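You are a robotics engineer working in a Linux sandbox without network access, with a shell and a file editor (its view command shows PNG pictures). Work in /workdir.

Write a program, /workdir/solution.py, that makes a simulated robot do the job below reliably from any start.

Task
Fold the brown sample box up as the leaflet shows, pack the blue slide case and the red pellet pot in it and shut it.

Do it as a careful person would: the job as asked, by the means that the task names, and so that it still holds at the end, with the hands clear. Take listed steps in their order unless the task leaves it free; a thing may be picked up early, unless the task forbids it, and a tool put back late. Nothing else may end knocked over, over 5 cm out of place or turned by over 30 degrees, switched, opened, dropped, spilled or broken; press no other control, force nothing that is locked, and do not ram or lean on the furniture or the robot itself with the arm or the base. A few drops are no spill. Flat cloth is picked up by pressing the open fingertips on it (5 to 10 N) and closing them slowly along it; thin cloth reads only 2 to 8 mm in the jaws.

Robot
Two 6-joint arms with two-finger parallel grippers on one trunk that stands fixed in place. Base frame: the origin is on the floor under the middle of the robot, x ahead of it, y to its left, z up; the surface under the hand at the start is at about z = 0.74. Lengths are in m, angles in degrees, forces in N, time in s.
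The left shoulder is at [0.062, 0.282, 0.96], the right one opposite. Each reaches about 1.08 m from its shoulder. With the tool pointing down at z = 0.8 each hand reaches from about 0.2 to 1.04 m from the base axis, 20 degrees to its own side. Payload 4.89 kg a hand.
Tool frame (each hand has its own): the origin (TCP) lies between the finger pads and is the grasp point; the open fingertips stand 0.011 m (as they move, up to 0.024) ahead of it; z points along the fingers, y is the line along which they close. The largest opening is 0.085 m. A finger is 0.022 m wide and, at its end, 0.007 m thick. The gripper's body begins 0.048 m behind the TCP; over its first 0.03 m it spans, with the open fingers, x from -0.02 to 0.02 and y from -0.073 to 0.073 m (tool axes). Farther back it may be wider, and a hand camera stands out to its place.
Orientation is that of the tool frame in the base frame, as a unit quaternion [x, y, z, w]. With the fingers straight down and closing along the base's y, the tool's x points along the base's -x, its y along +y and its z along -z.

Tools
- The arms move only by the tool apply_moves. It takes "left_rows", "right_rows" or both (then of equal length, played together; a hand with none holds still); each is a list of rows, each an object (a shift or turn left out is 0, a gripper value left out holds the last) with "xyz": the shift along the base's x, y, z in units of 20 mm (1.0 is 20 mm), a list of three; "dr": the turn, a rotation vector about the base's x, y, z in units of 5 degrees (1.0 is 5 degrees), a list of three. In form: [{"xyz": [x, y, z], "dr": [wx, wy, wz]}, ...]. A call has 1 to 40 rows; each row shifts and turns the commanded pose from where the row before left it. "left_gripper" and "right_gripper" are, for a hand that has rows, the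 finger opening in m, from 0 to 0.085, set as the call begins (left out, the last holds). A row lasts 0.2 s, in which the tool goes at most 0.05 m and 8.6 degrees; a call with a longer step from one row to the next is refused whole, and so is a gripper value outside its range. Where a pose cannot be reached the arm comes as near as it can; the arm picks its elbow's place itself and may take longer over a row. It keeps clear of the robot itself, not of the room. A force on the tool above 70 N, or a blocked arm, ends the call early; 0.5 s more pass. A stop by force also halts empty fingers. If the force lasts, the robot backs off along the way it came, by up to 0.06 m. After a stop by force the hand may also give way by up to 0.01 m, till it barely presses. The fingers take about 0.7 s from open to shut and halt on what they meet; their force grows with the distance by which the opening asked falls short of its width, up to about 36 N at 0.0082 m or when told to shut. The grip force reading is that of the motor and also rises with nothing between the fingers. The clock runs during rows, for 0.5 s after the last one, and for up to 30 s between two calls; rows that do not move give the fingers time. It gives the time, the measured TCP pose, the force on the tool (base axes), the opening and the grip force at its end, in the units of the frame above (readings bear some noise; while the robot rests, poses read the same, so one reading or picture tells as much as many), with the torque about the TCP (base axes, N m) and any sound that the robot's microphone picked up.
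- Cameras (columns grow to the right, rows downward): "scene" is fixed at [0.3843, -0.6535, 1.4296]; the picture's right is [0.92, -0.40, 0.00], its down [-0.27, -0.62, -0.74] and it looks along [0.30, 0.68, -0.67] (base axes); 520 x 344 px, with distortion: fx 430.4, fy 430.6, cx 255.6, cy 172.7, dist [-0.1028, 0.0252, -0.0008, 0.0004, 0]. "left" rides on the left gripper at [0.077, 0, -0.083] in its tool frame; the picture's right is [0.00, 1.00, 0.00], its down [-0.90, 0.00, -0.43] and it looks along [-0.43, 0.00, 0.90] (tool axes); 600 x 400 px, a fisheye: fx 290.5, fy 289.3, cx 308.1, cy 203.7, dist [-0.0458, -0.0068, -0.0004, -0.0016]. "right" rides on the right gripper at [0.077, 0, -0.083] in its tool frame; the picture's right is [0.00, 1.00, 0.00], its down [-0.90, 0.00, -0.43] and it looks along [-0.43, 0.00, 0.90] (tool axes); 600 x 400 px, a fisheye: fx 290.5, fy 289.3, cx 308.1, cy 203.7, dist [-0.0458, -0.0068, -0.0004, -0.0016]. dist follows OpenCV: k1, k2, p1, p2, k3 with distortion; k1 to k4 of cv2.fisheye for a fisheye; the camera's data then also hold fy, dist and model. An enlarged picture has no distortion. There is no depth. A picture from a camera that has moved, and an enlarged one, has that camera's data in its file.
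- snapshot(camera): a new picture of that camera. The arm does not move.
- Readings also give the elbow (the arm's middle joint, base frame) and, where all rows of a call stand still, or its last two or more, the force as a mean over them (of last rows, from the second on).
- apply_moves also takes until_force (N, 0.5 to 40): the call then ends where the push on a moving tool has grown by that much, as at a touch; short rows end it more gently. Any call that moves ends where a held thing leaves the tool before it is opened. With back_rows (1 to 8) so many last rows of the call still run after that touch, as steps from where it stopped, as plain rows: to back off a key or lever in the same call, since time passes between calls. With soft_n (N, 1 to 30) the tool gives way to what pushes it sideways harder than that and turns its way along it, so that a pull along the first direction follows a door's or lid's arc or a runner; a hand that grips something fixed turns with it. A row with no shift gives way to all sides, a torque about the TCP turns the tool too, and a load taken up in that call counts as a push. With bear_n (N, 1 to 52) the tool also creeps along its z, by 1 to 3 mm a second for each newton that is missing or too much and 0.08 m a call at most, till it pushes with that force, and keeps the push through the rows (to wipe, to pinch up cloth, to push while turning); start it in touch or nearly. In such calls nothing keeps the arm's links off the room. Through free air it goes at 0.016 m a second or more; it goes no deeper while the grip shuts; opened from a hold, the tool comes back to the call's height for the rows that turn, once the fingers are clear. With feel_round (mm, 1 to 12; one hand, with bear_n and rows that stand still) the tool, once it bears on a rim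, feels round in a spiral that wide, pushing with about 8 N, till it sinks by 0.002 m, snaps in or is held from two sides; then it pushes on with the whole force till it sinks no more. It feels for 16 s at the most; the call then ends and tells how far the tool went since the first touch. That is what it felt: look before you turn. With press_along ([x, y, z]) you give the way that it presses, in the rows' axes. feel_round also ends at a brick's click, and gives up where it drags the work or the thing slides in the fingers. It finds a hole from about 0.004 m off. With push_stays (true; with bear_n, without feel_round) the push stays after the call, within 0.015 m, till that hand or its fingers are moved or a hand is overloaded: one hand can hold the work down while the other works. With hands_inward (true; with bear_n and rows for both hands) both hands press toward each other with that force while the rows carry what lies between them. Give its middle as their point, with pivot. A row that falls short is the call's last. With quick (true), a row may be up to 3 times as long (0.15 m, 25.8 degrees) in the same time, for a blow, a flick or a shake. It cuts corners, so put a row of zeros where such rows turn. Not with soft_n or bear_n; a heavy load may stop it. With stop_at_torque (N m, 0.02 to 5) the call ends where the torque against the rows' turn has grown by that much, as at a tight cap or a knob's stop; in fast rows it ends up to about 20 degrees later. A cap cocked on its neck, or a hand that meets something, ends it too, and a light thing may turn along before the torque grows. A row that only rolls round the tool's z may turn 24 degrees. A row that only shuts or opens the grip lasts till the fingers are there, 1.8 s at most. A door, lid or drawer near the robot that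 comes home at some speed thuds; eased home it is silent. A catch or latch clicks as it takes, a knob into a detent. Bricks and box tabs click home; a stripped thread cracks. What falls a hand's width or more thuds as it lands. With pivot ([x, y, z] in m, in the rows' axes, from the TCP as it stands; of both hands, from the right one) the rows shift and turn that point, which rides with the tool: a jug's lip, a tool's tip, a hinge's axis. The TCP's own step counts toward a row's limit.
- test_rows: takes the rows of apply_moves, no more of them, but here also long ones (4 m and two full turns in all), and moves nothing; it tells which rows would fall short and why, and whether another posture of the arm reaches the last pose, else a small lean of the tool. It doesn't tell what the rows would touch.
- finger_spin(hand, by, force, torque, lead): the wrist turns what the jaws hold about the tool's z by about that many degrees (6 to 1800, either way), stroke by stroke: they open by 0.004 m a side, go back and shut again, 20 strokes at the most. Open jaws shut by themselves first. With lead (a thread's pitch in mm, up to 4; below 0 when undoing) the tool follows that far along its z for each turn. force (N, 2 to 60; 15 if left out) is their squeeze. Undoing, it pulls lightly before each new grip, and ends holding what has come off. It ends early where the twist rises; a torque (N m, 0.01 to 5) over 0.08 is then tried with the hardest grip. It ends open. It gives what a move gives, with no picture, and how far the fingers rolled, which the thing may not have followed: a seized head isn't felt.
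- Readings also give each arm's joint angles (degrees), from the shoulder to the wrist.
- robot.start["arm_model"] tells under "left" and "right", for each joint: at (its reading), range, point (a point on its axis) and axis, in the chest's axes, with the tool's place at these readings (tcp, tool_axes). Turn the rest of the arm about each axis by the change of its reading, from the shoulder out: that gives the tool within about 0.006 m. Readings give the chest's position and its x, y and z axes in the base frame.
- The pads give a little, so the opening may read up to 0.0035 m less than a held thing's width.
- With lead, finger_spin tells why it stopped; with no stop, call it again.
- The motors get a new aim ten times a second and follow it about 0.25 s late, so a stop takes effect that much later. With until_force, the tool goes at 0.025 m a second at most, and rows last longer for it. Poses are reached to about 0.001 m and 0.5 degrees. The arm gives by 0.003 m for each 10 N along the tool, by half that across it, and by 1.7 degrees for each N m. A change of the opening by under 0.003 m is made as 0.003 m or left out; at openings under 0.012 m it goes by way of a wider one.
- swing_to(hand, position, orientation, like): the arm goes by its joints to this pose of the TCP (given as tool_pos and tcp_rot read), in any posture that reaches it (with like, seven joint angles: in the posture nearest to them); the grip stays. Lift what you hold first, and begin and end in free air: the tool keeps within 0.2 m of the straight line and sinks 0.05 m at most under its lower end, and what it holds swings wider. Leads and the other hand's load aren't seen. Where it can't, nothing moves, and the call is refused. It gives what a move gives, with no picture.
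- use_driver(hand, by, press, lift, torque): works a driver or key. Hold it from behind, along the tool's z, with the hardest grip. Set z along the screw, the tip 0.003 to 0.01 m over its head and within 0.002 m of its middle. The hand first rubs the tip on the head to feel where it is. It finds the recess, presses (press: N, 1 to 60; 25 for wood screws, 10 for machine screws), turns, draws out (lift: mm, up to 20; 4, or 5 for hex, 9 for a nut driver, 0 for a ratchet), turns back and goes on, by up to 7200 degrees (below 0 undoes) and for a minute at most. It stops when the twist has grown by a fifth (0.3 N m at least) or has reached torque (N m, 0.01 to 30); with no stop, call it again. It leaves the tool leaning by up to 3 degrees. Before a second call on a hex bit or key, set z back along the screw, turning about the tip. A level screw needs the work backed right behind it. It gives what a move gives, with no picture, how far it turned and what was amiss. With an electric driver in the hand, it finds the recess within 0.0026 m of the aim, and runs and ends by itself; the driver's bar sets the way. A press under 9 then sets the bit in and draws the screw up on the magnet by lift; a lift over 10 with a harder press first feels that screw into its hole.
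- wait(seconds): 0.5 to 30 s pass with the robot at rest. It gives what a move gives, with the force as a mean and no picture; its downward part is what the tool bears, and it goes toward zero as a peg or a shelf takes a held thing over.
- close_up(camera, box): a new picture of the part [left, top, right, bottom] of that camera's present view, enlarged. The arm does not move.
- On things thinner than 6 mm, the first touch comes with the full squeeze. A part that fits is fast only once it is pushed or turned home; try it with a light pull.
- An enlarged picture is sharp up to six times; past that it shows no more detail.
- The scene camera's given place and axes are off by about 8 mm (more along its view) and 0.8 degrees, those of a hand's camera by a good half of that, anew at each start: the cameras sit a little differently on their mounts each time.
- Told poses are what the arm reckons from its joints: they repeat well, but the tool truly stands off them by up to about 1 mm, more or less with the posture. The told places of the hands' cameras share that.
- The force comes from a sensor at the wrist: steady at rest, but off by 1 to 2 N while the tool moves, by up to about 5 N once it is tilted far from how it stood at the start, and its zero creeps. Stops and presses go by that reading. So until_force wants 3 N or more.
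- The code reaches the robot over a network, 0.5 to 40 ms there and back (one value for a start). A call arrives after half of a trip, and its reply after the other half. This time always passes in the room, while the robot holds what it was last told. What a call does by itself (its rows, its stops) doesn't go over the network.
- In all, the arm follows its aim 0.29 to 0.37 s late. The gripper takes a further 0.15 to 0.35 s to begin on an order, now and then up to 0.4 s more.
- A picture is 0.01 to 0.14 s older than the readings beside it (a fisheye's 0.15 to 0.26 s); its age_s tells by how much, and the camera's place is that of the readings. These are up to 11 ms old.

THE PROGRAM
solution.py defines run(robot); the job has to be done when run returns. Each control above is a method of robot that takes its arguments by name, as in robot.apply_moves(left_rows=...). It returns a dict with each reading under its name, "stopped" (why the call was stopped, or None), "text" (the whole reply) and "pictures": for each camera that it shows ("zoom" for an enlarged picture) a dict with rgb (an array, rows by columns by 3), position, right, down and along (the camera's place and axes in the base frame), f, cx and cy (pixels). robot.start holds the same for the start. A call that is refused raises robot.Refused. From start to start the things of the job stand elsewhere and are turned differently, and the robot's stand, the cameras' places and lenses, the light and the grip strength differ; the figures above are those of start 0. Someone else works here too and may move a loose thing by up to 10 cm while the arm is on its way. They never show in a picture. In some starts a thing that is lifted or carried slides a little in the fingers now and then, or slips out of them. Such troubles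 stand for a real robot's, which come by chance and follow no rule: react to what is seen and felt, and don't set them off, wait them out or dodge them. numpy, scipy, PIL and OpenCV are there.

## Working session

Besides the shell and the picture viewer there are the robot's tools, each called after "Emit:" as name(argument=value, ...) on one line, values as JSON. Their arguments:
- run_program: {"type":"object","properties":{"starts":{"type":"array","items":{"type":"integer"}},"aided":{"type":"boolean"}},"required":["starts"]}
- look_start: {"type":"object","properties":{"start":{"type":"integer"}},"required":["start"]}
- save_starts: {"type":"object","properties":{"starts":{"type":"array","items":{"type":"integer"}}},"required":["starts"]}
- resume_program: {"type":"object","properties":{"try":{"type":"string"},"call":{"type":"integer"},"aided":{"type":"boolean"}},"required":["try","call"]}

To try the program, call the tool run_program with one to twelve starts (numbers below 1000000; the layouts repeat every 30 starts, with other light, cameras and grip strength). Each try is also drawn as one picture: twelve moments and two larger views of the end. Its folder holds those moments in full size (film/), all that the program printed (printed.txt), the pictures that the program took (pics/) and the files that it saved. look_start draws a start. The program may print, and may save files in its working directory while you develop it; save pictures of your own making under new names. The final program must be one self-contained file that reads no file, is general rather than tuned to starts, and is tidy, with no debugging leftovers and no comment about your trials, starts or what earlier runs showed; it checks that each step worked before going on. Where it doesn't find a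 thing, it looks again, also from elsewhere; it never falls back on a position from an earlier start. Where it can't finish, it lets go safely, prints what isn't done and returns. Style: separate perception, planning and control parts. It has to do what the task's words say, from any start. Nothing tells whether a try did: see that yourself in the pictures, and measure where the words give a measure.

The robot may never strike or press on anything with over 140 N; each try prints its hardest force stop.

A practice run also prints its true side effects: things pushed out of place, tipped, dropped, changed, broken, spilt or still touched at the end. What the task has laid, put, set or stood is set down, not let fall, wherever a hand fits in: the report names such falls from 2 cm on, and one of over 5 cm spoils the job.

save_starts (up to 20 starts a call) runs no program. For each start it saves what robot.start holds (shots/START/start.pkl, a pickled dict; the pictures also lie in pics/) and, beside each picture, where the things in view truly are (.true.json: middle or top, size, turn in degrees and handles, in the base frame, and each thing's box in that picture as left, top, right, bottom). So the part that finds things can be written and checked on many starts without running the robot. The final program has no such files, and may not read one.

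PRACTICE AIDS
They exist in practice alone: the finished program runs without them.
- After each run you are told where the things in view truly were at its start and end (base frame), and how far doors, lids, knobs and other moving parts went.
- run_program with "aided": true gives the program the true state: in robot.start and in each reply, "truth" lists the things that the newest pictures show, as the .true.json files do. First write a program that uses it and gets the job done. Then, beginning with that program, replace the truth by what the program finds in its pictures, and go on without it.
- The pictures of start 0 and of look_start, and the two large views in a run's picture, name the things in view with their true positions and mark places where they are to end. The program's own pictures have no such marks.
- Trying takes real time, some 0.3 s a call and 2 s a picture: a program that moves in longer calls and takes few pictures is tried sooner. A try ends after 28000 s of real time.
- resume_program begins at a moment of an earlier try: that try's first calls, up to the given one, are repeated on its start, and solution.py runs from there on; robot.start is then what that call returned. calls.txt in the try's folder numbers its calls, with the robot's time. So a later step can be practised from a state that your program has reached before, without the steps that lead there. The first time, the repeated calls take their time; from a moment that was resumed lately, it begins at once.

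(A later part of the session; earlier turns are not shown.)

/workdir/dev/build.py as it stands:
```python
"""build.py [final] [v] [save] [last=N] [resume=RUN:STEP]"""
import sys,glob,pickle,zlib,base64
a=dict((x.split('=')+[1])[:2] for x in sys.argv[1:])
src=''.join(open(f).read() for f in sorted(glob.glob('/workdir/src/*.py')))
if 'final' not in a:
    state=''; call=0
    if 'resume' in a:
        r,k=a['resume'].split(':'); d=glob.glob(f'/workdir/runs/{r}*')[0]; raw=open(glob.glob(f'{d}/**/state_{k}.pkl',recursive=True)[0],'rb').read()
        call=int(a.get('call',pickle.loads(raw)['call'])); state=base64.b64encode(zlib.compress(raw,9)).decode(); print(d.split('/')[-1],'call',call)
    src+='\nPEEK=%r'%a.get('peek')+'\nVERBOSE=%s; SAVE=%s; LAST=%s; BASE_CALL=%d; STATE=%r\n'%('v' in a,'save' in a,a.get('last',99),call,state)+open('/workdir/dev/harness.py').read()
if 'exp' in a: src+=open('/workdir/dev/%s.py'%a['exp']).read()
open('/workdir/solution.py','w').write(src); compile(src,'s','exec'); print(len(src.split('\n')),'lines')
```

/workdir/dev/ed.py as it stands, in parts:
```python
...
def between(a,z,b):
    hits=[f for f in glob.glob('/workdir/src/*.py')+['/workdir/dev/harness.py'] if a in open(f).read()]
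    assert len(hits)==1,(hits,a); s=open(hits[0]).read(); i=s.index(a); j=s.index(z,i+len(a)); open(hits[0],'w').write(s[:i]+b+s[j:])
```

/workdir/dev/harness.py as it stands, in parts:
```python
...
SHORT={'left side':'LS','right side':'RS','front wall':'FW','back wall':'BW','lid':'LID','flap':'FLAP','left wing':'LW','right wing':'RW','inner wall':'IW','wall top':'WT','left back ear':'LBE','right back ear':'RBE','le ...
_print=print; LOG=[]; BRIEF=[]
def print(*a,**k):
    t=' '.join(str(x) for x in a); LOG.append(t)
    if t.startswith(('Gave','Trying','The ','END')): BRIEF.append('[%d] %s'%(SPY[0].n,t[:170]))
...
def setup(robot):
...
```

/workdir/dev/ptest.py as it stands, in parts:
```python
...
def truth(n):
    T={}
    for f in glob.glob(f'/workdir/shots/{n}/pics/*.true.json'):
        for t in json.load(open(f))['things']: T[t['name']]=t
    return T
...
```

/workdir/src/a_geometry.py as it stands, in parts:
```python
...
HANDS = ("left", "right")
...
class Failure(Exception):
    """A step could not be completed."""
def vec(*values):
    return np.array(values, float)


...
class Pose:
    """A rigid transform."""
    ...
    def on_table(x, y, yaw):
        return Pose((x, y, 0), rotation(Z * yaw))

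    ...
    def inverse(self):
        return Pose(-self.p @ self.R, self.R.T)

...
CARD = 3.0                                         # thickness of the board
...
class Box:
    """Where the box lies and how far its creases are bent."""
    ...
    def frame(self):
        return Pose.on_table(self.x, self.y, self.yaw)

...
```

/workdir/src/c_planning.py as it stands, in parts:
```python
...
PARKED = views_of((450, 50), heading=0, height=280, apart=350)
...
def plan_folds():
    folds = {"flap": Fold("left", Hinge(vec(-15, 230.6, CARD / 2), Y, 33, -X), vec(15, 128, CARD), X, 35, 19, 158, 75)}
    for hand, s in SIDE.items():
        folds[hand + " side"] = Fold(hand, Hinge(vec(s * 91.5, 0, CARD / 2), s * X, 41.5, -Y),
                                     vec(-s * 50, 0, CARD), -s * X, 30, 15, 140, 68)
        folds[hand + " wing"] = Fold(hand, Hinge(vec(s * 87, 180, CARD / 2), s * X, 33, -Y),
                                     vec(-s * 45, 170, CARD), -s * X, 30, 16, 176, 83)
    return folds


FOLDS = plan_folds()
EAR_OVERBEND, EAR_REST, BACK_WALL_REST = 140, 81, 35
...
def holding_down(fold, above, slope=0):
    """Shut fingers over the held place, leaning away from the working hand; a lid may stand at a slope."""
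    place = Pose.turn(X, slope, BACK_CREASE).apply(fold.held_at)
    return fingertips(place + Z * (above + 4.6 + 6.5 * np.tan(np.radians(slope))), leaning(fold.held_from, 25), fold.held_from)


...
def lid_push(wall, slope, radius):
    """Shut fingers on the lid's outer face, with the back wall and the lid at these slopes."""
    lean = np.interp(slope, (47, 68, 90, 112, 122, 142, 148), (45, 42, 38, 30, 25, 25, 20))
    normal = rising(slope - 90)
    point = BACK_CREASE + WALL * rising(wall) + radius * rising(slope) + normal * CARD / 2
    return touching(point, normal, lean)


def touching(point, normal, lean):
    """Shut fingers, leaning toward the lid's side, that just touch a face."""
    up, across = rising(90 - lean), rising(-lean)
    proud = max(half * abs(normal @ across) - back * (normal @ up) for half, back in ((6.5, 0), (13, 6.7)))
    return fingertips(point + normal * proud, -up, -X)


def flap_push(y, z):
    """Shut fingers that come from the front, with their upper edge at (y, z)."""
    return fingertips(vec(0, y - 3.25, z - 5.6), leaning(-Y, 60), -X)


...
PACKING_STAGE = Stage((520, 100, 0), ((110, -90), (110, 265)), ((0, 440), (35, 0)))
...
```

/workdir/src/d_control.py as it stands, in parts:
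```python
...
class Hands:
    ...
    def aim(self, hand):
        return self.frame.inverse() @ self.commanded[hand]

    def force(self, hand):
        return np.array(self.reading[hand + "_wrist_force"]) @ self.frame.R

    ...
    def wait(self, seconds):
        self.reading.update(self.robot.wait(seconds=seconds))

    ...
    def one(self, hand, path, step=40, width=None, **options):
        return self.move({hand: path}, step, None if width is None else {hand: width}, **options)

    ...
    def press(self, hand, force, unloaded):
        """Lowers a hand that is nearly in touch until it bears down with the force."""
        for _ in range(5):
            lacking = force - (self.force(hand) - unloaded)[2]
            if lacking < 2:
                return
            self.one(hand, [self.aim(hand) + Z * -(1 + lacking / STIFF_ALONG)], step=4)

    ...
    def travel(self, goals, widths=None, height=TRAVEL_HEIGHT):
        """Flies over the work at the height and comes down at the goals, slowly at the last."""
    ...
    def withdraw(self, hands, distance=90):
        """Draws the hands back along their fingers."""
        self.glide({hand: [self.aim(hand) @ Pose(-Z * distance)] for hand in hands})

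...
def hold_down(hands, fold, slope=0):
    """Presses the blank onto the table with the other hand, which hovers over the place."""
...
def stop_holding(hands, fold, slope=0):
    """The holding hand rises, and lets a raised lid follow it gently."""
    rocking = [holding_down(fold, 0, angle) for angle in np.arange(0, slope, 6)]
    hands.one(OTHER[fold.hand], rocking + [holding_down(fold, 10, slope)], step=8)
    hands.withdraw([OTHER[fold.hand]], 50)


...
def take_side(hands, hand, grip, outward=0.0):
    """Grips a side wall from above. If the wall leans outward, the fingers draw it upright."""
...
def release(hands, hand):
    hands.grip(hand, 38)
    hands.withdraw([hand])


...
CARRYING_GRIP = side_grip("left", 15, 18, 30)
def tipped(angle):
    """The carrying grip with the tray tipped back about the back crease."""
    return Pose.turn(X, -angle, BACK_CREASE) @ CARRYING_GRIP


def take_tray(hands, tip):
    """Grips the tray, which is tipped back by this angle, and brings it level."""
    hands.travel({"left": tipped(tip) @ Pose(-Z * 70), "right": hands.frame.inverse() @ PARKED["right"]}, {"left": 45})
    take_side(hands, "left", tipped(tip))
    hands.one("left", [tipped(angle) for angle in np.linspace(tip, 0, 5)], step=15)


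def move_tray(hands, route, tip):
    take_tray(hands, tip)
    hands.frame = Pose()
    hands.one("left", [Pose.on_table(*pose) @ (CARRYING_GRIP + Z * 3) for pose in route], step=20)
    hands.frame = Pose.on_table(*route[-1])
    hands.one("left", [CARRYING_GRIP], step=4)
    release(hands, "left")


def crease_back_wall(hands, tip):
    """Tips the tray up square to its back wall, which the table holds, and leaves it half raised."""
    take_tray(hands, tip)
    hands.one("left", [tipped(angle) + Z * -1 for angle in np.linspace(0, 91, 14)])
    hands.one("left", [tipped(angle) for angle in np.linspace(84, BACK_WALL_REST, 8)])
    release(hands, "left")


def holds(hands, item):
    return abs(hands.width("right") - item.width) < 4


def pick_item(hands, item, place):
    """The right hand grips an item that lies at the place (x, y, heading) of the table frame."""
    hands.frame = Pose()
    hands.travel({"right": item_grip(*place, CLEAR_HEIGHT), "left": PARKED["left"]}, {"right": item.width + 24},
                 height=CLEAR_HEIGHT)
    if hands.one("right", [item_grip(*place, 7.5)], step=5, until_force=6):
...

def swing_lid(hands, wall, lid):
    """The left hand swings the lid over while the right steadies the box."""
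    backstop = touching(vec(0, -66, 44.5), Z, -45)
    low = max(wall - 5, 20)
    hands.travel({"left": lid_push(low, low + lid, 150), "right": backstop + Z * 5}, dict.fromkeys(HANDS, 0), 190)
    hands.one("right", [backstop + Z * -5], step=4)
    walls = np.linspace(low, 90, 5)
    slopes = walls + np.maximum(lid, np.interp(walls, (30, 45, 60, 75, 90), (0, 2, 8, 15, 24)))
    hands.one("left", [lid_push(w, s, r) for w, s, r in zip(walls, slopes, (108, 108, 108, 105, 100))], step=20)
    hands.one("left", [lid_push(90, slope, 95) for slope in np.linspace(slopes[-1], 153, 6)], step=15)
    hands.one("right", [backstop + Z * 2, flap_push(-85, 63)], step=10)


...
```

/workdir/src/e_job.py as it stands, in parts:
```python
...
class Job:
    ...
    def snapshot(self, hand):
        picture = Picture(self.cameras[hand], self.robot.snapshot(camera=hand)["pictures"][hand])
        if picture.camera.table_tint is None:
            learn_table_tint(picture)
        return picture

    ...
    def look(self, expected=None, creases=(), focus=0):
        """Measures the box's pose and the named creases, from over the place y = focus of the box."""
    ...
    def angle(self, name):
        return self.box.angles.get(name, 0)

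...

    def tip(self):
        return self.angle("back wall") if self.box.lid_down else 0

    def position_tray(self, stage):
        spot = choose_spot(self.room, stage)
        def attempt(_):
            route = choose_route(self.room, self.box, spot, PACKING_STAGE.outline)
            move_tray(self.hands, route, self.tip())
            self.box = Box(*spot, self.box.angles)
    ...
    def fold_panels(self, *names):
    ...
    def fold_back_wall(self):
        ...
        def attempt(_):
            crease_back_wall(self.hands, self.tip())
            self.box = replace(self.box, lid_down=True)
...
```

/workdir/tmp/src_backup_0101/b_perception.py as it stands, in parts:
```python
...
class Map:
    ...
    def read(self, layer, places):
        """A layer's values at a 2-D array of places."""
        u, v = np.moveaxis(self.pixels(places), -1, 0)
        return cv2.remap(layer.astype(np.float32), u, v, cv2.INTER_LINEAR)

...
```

```bash
cd /workdir && python3 - <<'E'
import sys; sys.path.insert(0,'dev'); from ed import *
between('def take_tray(','def holds(','''def move_tray(hands, route, tip):
    """Grips the tray, which is tipped back by this angle, brings it level and carries it along the route."""
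    hands.travel({"left": tipped(tip) @ Pose(-Z * 70), "right": hands.frame.inverse() @ PARKED["right"]}, {"left": 45})
    take_side(hands, "left", tipped(tip))
    hands.one("left", [tipped(angle) for angle in np.linspace(tip, 0, 5)], step=15)
    hands.frame = Pose()
    hands.one("left", [Pose.on_table(*pose) @ (CARRYING_GRIP + Z * 3) for pose in route], step=20)
    hands.frame = Pose.on_table(*route[-1])
    hands.one("left", [CARRYING_GRIP], step=4)
    release(hands, "left")


def crease_back_wall(hands, angle_now):
    """Tips the tray up square to its back wall, while the right hand holds the lid on the table."""
    fold = FOLDS["left wing"]
    hands.travel({"left": tipped(angle_now) @ Pose(-Z * 80), "right": holding_down(fold, 10, angle_now)},
                 {"left": 45, "right": 0})
    hold_down(hands, fold, angle_now)
    take_side(hands, "left", tipped(angle_now))
    hands.one("left", [tipped(angle) + Z * -1 for angle in np.linspace(angle_now, 91, 14)])
    hands.one("left", [tipped(angle) for angle in np.linspace(84, BACK_WALL_REST, 8)])
    release(hands, "left")
    stop_holding(hands, fold, BACK_WALL_REST)


''')
sub('crease_back_wall(self.hands, self.tip())','crease_back_wall(self.hands, self.angle("back wall"))')
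sub('''    def tip(self):
        return self.angle("back wall") if self.box.lid_down else 0

''','')
sub('move_tray(self.hands, route, self.tip())','move_tray(self.hands, route, self.angle("back wall") * self.box.lid_down)')
sub('vec(15, 128, CARD), X, 35, 19, 158, 75)','vec(15, 128, CARD), X, 35, 19, 134, 64)')
E
python3 - <<'E'
s=open('/workdir/src/d_control.py').read()
s=s[:s.index('def swing_lid(')]+'''BACKSTOP = touching(vec(0, -66, 44.5), Z, -45)
FLAP_WAITING = flap_push(-88, 68)


def swing_lid(hands, wall, lid):
    """The left hand brings the back wall upright and the lid over, while the right steadies the box."""
    walls = np.linspace(max(wall - 8, 20), 90, 5)
    if wall + lid < 65:                                        # lying low, it is lifted by its far end
        slopes = walls + np.maximum(lid, np.interp(walls, (30, 45, 60, 75, 90), (0, 2, 8, 15, 24)))
        path = [lid_push(*place) for place in zip(walls, slopes, (108, 108, 108, 105, 100))]
        path += [lid_push(90, slope, 95) for slope in np.linspace(slopes[-1], 153, 6)]
        behind = lid_push(walls[0], slopes[0], 150)
    else:                                                      # creased before, it is pushed near its crease
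        slopes = walls + lid + np.linspace(0, 12, 5)
        path = [lid_push(*place, 18) for place in zip(walls, np.minimum(slopes, 150))]
        path += [lid_push(90, 153, radius) for radius in (25, 60, 95)]
        behind = path[0] + Y * 25
    hands.travel({"left": behind, "right": BACKSTOP + Z * 5}, dict.fromkeys(HANDS, 0), 190)
    hands.one("right", [BACKSTOP + Z * -5], step=4)
    if hands.one("left", path, step=15, until_force=15):
        raise Failure("the lid does not swing freely")
    hands.one("right", [BACKSTOP + Z * 2, FLAP_WAITING], step=10)


def tuck_flap(hands):
    """The right hand holds the flap back until the lid has carried it behind the front wall."""
    hands.one("left", [lid_push(90, slope, 95) for slope in (157, 161)], step=10)
    hands.one("right", [flap_push(-70, 65), flap_push(-53, 61)], step=5)
    blocked = hands.one("left", [lid_push(90, slope, 95) for slope in (165, 169)], step=5, until_force=12)
    hands.one("right", [flap_push(-70, 62), flap_push(-130, 95)], step=15)
    if blocked:
        raise Failure("the flap does not go behind the front wall")


def shut_lid(hands, wall, lid):
    """Brings the lid down and presses it home. A lid that is only ajar is just pressed."""
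    if wall + lid < 160:
        swing_lid(hands, wall, lid)
        tuck_flap(hands)
    else:
        hands.travel({"left": lid_push(90, 158, 95)}, {"left": 0})
    blocked = hands.one("left", [lid_push(90, slope, 95) for slope in (173, 177, 180, 183)], step=4, until_force=12)
    if blocked and hands.aim("left").p[2] > lid_push(90, 177, 95).p[2]:
        raise Failure("the lid does not go home")
    hands.withdraw(["left"], 60)


'''
open('/workdir/src/d_control.py','w').write(s)
E
cat > dev/x1.py <<'E'

def peek(hands,tag=''):
    s=hands.robot; s.truth={}; s.snapshot(camera='left'); s.snapshot(camera='right')
    print(tag,' '.join('%s %.1f'%(v,s.truth[k]['now']) for k,v in SHORT.items() if k in s.truth and v in ('BW','LID','FLAP','LW','RW','IW','FW')))
def run_(robot):
    job,hands=setup(robot)
    job.box=Box(503.7,151.7,-75.7,{**job.box.angles,'left wing':87,'right wing':81,'back wall':28})
    job.fold_panels('flap'); job.position_tray(PACKING_STAGE); LOG.clear(); hands.frame=job.box.frame
    shut_lid(hands,job.angle('back wall'),0); peek(hands); hands.wait(10); peek(hands)
    for l in LOG: _print(l[:130])
E
python3 dev/build.py v resume=048_start16:6 call=206 exp=x1
```

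```text
048_start16 call 206
1597 lines
```

Emit:
resume_program(try="048_start16", call=206, aided=true)

```text
start 16: the program crashed; ended at 489 s after 39 calls; force stops 0; side effects: sample box roll is still touched; sample box lid is still touched; picture: runs/052_start16/film.png
truly, at the start (base frame, m): brown sample box middle [0.541, 0.204, 0.742], turned -152.0 degrees; blue slide case middle [0.638, -0.095, 0.753], turned 30.0 degrees; brown sample box inside top [0.542, 0.203, 0.743], turned -152.0 degrees; red pellet pot middle [0.671, -0.162, 0.753], turned 16.0 degrees; brown sample box left front ear middle [0.598, 0.336, 0.742], turned to -0.0 degrees (shut 90.0, open 0.0); grey sample tray middle [0.655, -0.131, 0.744], turned 26.0 degrees; brown sample box right lid wing middle [0.532, 0.005, 0.742], turned to 0.0 degrees (shut 90.0, open 0.0); brown sample box lid flap middle [0.658, -0.013, 0.741], turned to 0.0 degrees (shut 90.0, open 0.0); brown sample box inner wall middle [0.477, 0.323, 0.742], turned to 0.0 degrees (shut 90.0, open 0.0); brown sample box left side middle [0.64, 0.257, 0.742], turned to -0.0 degrees (shut 90.0, open 0.0); brown sample box wall top middle [0.488, 0.302, 0.742], turned to 0.0 degrees (shut 90.0, open 0.0); brown sample box front wall middle [0.5, 0.281, 0.742], turned to -0.0 degrees (shut 90.0, open 0.0); brown sample box lid middle [0.621, 0.055, 0.742], turned to -0.0 degrees (shut 90.0, open 0.0); brown sample box right back ear middle [0.483, 0.075, 0.742], turned to 0.0 degrees (shut 90.0, open 0.0); brown sample box left back ear middle [0.681, 0.181, 0.742], turned to 0.0 degrees (shut 90.0, open 0.0); brown sample box back wall middle [0.582, 0.127, 0.742], turned to 0.0 degrees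 (shut 90.0, open 0.0)
truly, at the end (base frame, m): brown sample box middle [0.521, 0.1, 0.764], turned -1.0 degrees; blue slide case middle [0.638, -0.095, 0.753], turned 30.0 degrees; brown sample box inside top [0.521, 0.101, 0.765], turned -1.0 degrees; red pellet pot middle [0.671, -0.162, 0.753], turned 16.0 degrees; brown sample box wall top middle [0.52, 0.026, 0.781], turned to 89.6 degrees (shut 90.0, open 0.0); brown sample box lid middle [0.521, 0.097, 0.859], turned to 35.6 degrees (shut 90.0, open 0.0); brown sample box front wall middle [0.52, 0.03, 0.761], turned to 89.5 degrees (shut 90.0, open 0.0); brown sample box inner wall middle [0.52, 0.036, 0.763], turned to 89.4 degrees (shut 90.0, open 0.0); brown sample box left front ear middle [0.454, 0.034, 0.762], turned to 89.8 degrees (shut 90.0, open 0.0); brown sample box back wall middle [0.522, 0.155, 0.805], turned to 90.9 degrees (shut 90.0, open 0.0); brown sample box lid flap middle [0.52, 0.031, 0.887], turned to 55.8 degrees (shut 90.0, open 0.0); brown sample box left lid wing middle [0.433, 0.087, 0.848], turned to 87.0 degrees (shut 90.0, open 0.0); brown sample box right lid wing middle [0.61, 0.086, 0.848], turned to 81.0 degrees (shut 90.0, open 0.0); brown sample box right back ear middle [0.59, 0.15, 0.803], turned to 95.6 degrees (shut 90.0, open 0.0); brown sample box left back ear middle [0.453, 0.151, 0.803], turned to 95.3 degrees (shut 90.0, open 0.0); brown sample box left side middle [0.429, 0.094, 0.783], turned to 89.0 degrees (shut 90.0, open 0.0)
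truly, parts that move: brown sample box left front ear turns from 90 (shut) to 0 (open) degrees: -0 at the start, -0.6 to 160.2 on the way, 89.8 at the end; brown sample box right lid wing turns from 90 (shut) to 0 (open) degrees: 0 at the start, 0 to 156.7 on the way, 81 at the end; brown sample box lid flap turns from 90 (shut) to 0 (open) degrees: 0 at the start, 0 to 128.7 on the way, 55.8 at the end; brown sample box inner wall turns from 90 (shut) to 0 (open) degrees: 0 at the start, 0 to 108.7 on the way, 89.4 at the end; brown sample box left side turns from 90 (shut) to 0 (open) degrees: -0 at the start, -0 to 134.4 on the way, 89 at the end; brown sample box wall top turns from 90 (shut) to 0 (open) degrees: 0 at the start, 0 to 98.3 on the way, 89.6 at the end; brown sample box front wall turns from 90 (shut) to 0 (open) degrees: -0 at the start, -0 to 91.6 on the way, 89.5 at the end; brown sample box lid turns from 90 (shut) to 0 (open) degrees: -0 at the start, -0.4 to 35.6 on the way, 35.6 at the end

Traceback (most recent call last):
  File "solution.py", line 1564, in run
    try: run_(robot)
         ~~~~^^^^^^^
  File "solution.py", line 1595, in run_
    shut_lid(hands,job.angle('back wall'),0); peek(hands); hands.wait(10); peek(hands)
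    ~~~~~~~~^^^^^^^^^^^^^^^^^^^^^^^^^^^^^^^^
  File "solution.py", line 1246, in shut_lid
    swing_lid(hands, wall, lid)
    ~~~~~~~~~^^^^^^^^^^^^^^^^^^
  File "solution.py", line 1229, in swing_lid
    raise Failure("the lid does not swing freely")
<run_path>.Failure: the lid does not swing freely
```

```bash
cd /workdir && tail -8 runs/052_start16/log.txt | cut -c1-200; ls runs/052_start16/film; for d in runs/048_start1{2,3,4,7} runs/045_start1{0,1} runs/044_start{6,7}; do awk '/^== 10/{f=1} f' $d/log.txt | grep -E "l \[.* 13[0-9]\.[0-9]\]" | head -1| cut -c1-100; done
```

```text
    [242] l [  0.2 251.2  69.7] e[ 0.2 -0.5  0.8] F[ 1.8  2.  -1. ] w0.0 r [ -0.9 -66.1  68.6] e[-0.8 -0.  -0.2] F[-0.5  0.2 -0.2] w0.0
    [243] l [ -0.6 252.3  51.6] e[-0.6  0.5 -0.1] F[ 1.9  2.  -0.7] w0.0 r [ -0.2 -65.7  53.9] e[-0.1  0.4 -0.1] F[-0.8 -0.2 -0.1] w0.0
    [244] r [ -0.1 -66.4  44. ] e[-0.2 -0.3 -0. ] F[-0.5 -0.  -0.2] w0.0
  [245] stopped: stopped in row 26 (left hand): the force on the tool changed by as much as was asked; the commanded pose now lies on the row's line, as far along as t
    [245] l [  0.4   5.5 116.1] e[0. 0. 0.] F[1.4 3.1 0.6] w0.0
00_0s.png
01_31s.png
02_58s.png
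03_81s.png
04_107s.png
05_139s.png
06_165s.png
07_209s.png
08_260s.png
09_323s.png
10_402s.png
11_489s.png
    [321] l [ -0.2  31.3 136.6] e[-0.2  0.5  0.3] F[0.7 3.6 2.1] w0.0
    [283] l [ -0.4  31.  136.7] e[-0.4  0.2  0.4] F[0.8 2.3 1.7] w0.0
    [273] l [  1.3  31.  136.8] e[1.1 0.1 0.5] F[1.  0.3 0.5] w0.0
    [282] l [ -0.3  30.6 136.7] e[-0.2 -0.1  0.4] F[-1.   3.4  0.8] w0.0
    [298] l [ -0.2  31.6 137.3] e[-0.2  0.9  0.9] F[-0.9  0.9  1.1] w0.0
    [268] l [  0.2  30.  136.7] e[ 0.2 -0.6  0.3] F[2.2 3.3 1. ] w0.0
    [257] l [  0.3  30.4 136.6] e[ 0.4 -0.4  0.3] F[-0.5  1.3  2.1] w0.0
```

View /workdir/runs/052_start16/film.png

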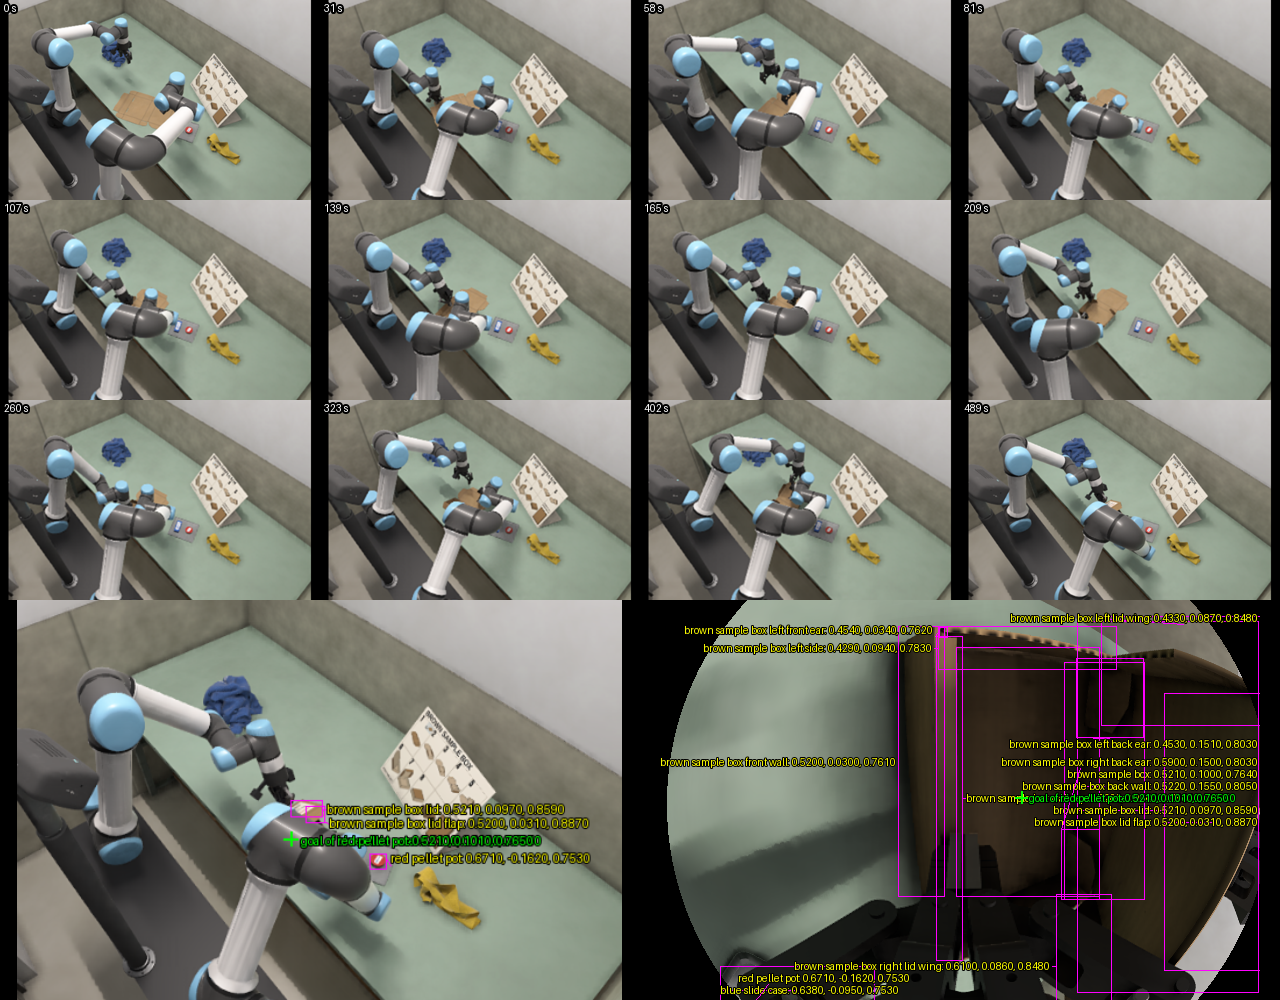

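```bash
cd /workdir && python3 - <<'E'
import sys; sys.path.insert(0,'dev'); from ed import *
between('BACKSTOP = touching(','def tuck_flap(','''STEADYING = touching(vec(0, -57, 44.5), Z, -45)


def swing_lid(hands, wall, lid):
    """The left hand brings the back wall upright and the lid over, while the right holds the box down."""
    walls = np.linspace(max(wall - 8, 20), 90, 5)
    if wall + lid < 65:                                        # lying low, it is lifted by its far end
        slopes = walls + np.maximum(lid, np.interp(walls, (30, 45, 60, 75, 90), (0, 2, 8, 15, 24)))
        path = [lid_push(*place) for place in zip(walls, slopes, (108, 108, 108, 105, 100))]
        path += [lid_push(90, slope, 95) for slope in np.linspace(slopes[-1], 147, 5)]
        behind = lid_push(walls[0], slopes[0], 150)
    else:                                                      # creased before, it is pushed near its crease
        slopes = np.minimum(walls + lid + np.linspace(0, 10, 5), 147)
        path = [lid_push(*place, 16) for place in zip(walls, slopes)] + [lid_push(90, 147, 20)]
        behind = path[0] + Y * 25
    hands.travel({"left": behind, "right": STEADYING + Z * 6}, dict.fromkeys(HANDS, 0), 190)
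    unloaded = hands.force("right")
    hands.one("right", [STEADYING + Z * -3], step=4)
    hands.press("right", 16, unloaded)
    if hands.one("left", path, step=15, until_force=15):
        raise Failure("the lid does not swing freely")
    hands.one("right", [STEADYING + Z * 4, flap_push(-92, 66)], step=10)
    hands.one("left", [lid_push(90, 153, 95)], step=15)


''')
sub('hands.one("right", [flap_push(-70, 65), flap_push(-53, 61)], step=5)','hands.one("right", [flap_push(-80, 68), flap_push(-70, 65), flap_push(-53, 61)], step=5)')
E
cat > dev/x1.py <<'E'

def peek(hands,tag=''):
    s=hands.robot; s.truth={}; s.snapshot(camera='left'); s.snapshot(camera='right')
    print(tag,' '.join('%s %.1f'%(v,s.truth[k]['now']) for k,v in SHORT.items() if k in s.truth and v in ('BW','LID','FLAP','LW','RW','IW','FW')))
def run_(robot):
    job,hands=setup(robot)
    job.box=Box(520,99,0,{**job.box.angles,'left wing':87,'right wing':81,'back wall':28,'flap':56})
    job.look(focus=60); hands.frame=job.box.frame
    try: shut_lid(hands,job.angle('back wall'),0)
    except Failure as f: print(f)
    peek(hands); hands.wait(10); peek(hands)
    for l in LOG: _print(l[:130])
E
python3 dev/build.py v resume=048_start16:6 call=241 exp=x1; tail -8 runs/052_start16/calls.txt
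```

```text
048_start16 call 241
1600 lines
238 459.8 s apply_moves
239 466.2 s apply_moves
240 466.2 s snapshot
241 466.2 s snapshot
242 472.8 s apply_moves
243 474.3 s apply_moves
244 475.5 s apply_moves
245 489.3 s apply_moves
```

Emit:
resume_program(try="052_start16", call=241, aided=true)

```text
start 16: the program ran to its end; ended at 514 s after 20 calls; force stops 0; side effects: sample box lid is still touched; picture: runs/053_start16/film.png
truly, at the start (base frame, m): brown sample box middle [0.541, 0.204, 0.742], turned -152.0 degrees; blue slide case middle [0.638, -0.095, 0.753], turned 30.0 degrees; brown sample box inside top [0.542, 0.203, 0.743], turned -152.0 degrees; red pellet pot middle [0.671, -0.162, 0.753], turned 16.0 degrees; brown sample box left front ear middle [0.598, 0.336, 0.742], turned to -0.0 degrees (shut 90.0, open 0.0); grey sample tray middle [0.655, -0.131, 0.744], turned 26.0 degrees; brown sample box right lid wing middle [0.532, 0.005, 0.742], turned to 0.0 degrees (shut 90.0, open 0.0); brown sample box lid flap middle [0.658, -0.013, 0.741], turned to 0.0 degrees (shut 90.0, open 0.0); brown sample box inner wall middle [0.477, 0.323, 0.742], turned to 0.0 degrees (shut 90.0, open 0.0); brown sample box left side middle [0.64, 0.257, 0.742], turned to -0.0 degrees (shut 90.0, open 0.0); brown sample box wall top middle [0.488, 0.302, 0.742], turned to 0.0 degrees (shut 90.0, open 0.0); brown sample box front wall middle [0.5, 0.281, 0.742], turned to -0.0 degrees (shut 90.0, open 0.0); brown sample box lid middle [0.621, 0.055, 0.742], turned to -0.0 degrees (shut 90.0, open 0.0); brown sample box right back ear middle [0.483, 0.075, 0.742], turned to 0.0 degrees (shut 90.0, open 0.0); brown sample box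 left back ear middle [0.681, 0.181, 0.742], turned to 0.0 degrees (shut 90.0, open 0.0); brown sample box back wall middle [0.582, 0.127, 0.742], turned to 0.0 degrees (shut 90.0, open 0.0)
truly, at the end (base frame, m): brown sample box middle [0.522, 0.103, 0.741], turned 0.0 degrees; blue slide case middle [0.638, -0.095, 0.753], turned 30.0 degrees; red pellet pot middle [0.671, -0.162, 0.753], turned 16.0 degrees; brown sample box lid middle [0.522, 0.11, 0.799], turned to 73.9 degrees (shut 90.0, open 0.0); brown sample box lid flap middle [0.521, 0.041, 0.803], turned to 64.9 degrees (shut 90.0, open 0.0); brown sample box wall top middle [0.521, 0.04, 0.783], turned to 89.7 degrees (shut 90.0, open 0.0); brown sample box front wall middle [0.521, 0.037, 0.762], turned to 89.3 degrees (shut 90.0, open 0.0); brown sample box left lid wing middle [0.434, 0.104, 0.785], turned to 87.0 degrees (shut 90.0, open 0.0); brown sample box back wall middle [0.522, 0.17, 0.762], turned to 90.5 degrees (shut 90.0, open 0.0); brown sample box left side middle [0.43, 0.104, 0.762], turned to 89.0 degrees (shut 90.0, open 0.0); brown sample box left back ear middle [0.453, 0.167, 0.762], turned to 89.9 degrees (shut 90.0, open 0.0); grey sample tray middle [0.656, -0.131, 0.744], turned 26.0 degrees; yellow lens cloth middle [0.73, -0.382, 0.762], its own corners [[0.696, -0.302, 0.741], [0.686, -0.374, 0.758], [0.746, -0.515, 0.741], [0.699, -0.399, 0.768]], 18% lying open
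truly, parts that move: brown sample box left front ear turns from 90 (shut) to 0 (open) degrees: -0 at the start, -0 to -0 on the way, -0 at the end; brown sample box right lid wing turns from 90 (shut) to 0 (open) degrees: 0 at the start, 0 to 86.7 on the way, 86.7 at the end; brown sample box lid flap turns from 90 (shut) to 0 (open) degrees: 0 at the start, 0 to 128.7 on the way, 64.9 at the end; brown sample box inner wall turns from 90 (shut) to 0 (open) degrees: 0 at the start, 0 to 89.3 on the way, 89.3 at the end; brown sample box left side turns from 90 (shut) to 0 (open) degrees: -0 at the start, -0 to 89.2 on the way, 89 at the end; brown sample box wall top turns from 90 (shut) to 0 (open) degrees: 0 at the start, 0 to 89.7 on the way, 89.7 at the end; brown sample box front wall turns from 90 (shut) to 0 (open) degrees: -0 at the start, -0 to 89.6 on the way, 89.3 at the end; brown sample box lid turns from 90 (shut) to 0 (open) degrees: -0 at the start, -0 to 74 on the way, 73.9 at the end
[244] look [519.8  98.9  -0.2] err [-1.  -1.5 -0. ] tilt 0 | BW 27 | true LS 89 RS 89 FW 89 BW 28 FLAP 65 LW 87 RW 81 IW 89 WT 90 
    [245] l [ -1.  250.9  69.9] e[-1.  -0.8  0.9] F[ 1.2  2.1 -1. ] w0.0 r [  0.4 -56.5  68.4] e[ 0.3  0.5 -0.5] F[-1.   0.2 -0.1]
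    [246] l [ -0.2 252.1  51.1] e[-0.1  0.3 -0.7] F[ 1.7  2.1 -0.7] w0.0 r [ -0.3 -57.4  55.6] e[-0.3 -0.4  0.4] F[-0.8 -0.3 -0.1]
    [247] r [ -0.1 -57.4  47.1] e[-0.  -0.3  1.1] F[-1.  -0.2  1.8] w0.0
    [248] r [ -0.3 -57.3  45.8] e[-0.2 -0.3  5.4] F[-3.1  0.1 13.6] w0.0
    [249] r [ -0.3 -57.   45.6] e[-0.2 -0.1  6.8] F[-5.9 -0.  18. ] w0.0
    [250] l [  0.2 -12.1  97.6] e[ 0.2 -0.6  0.7] F[ 1.4  2.2 -0.1] w0.0
    [251] r [  0.7 -95.5  59.9] e[ 0.7 -0.2 -0.3] F[-1.1  0.3 -0.4] w0.0
    [252] l [  0.2 -17.3  88.4] e[ 0.2 -0.3  0.5] F[1.1 1.2 0.6] w0.0
    [253] l [  0.6 -23.1  76.2] e[ 0.5 -0.3  1. ] F[0.5 1.5 0.4] w0.0
    [254] r [  0.7 -57.3  54.6] e[ 0.7 -1.  -0.6] F[-1.2 -1.8 -0.4] w0.0
  [255] stopped: stopped in row 4 (left hand): the force on the tool changed by as much as was asked; the commanded pose now lies 
    [255] l [  0.3 -24.8  71.5] e[0. 0. 0.] F[1.9 2.3 0.8] w0.0
    [256] r [   0.  -133.2   89.2] e[-0.1  0.  -0.2] F[-1.4  0.5 -0.9] w0.0
the flap does not go behind the front wall
 FW 89.2 BW 90.5 LID 73.9 FLAP 64.9 LW 87.0 RW 86.7
 FW 89.3 BW 90.5 LID 73.9 FLAP 64.9 LW 87.0
```

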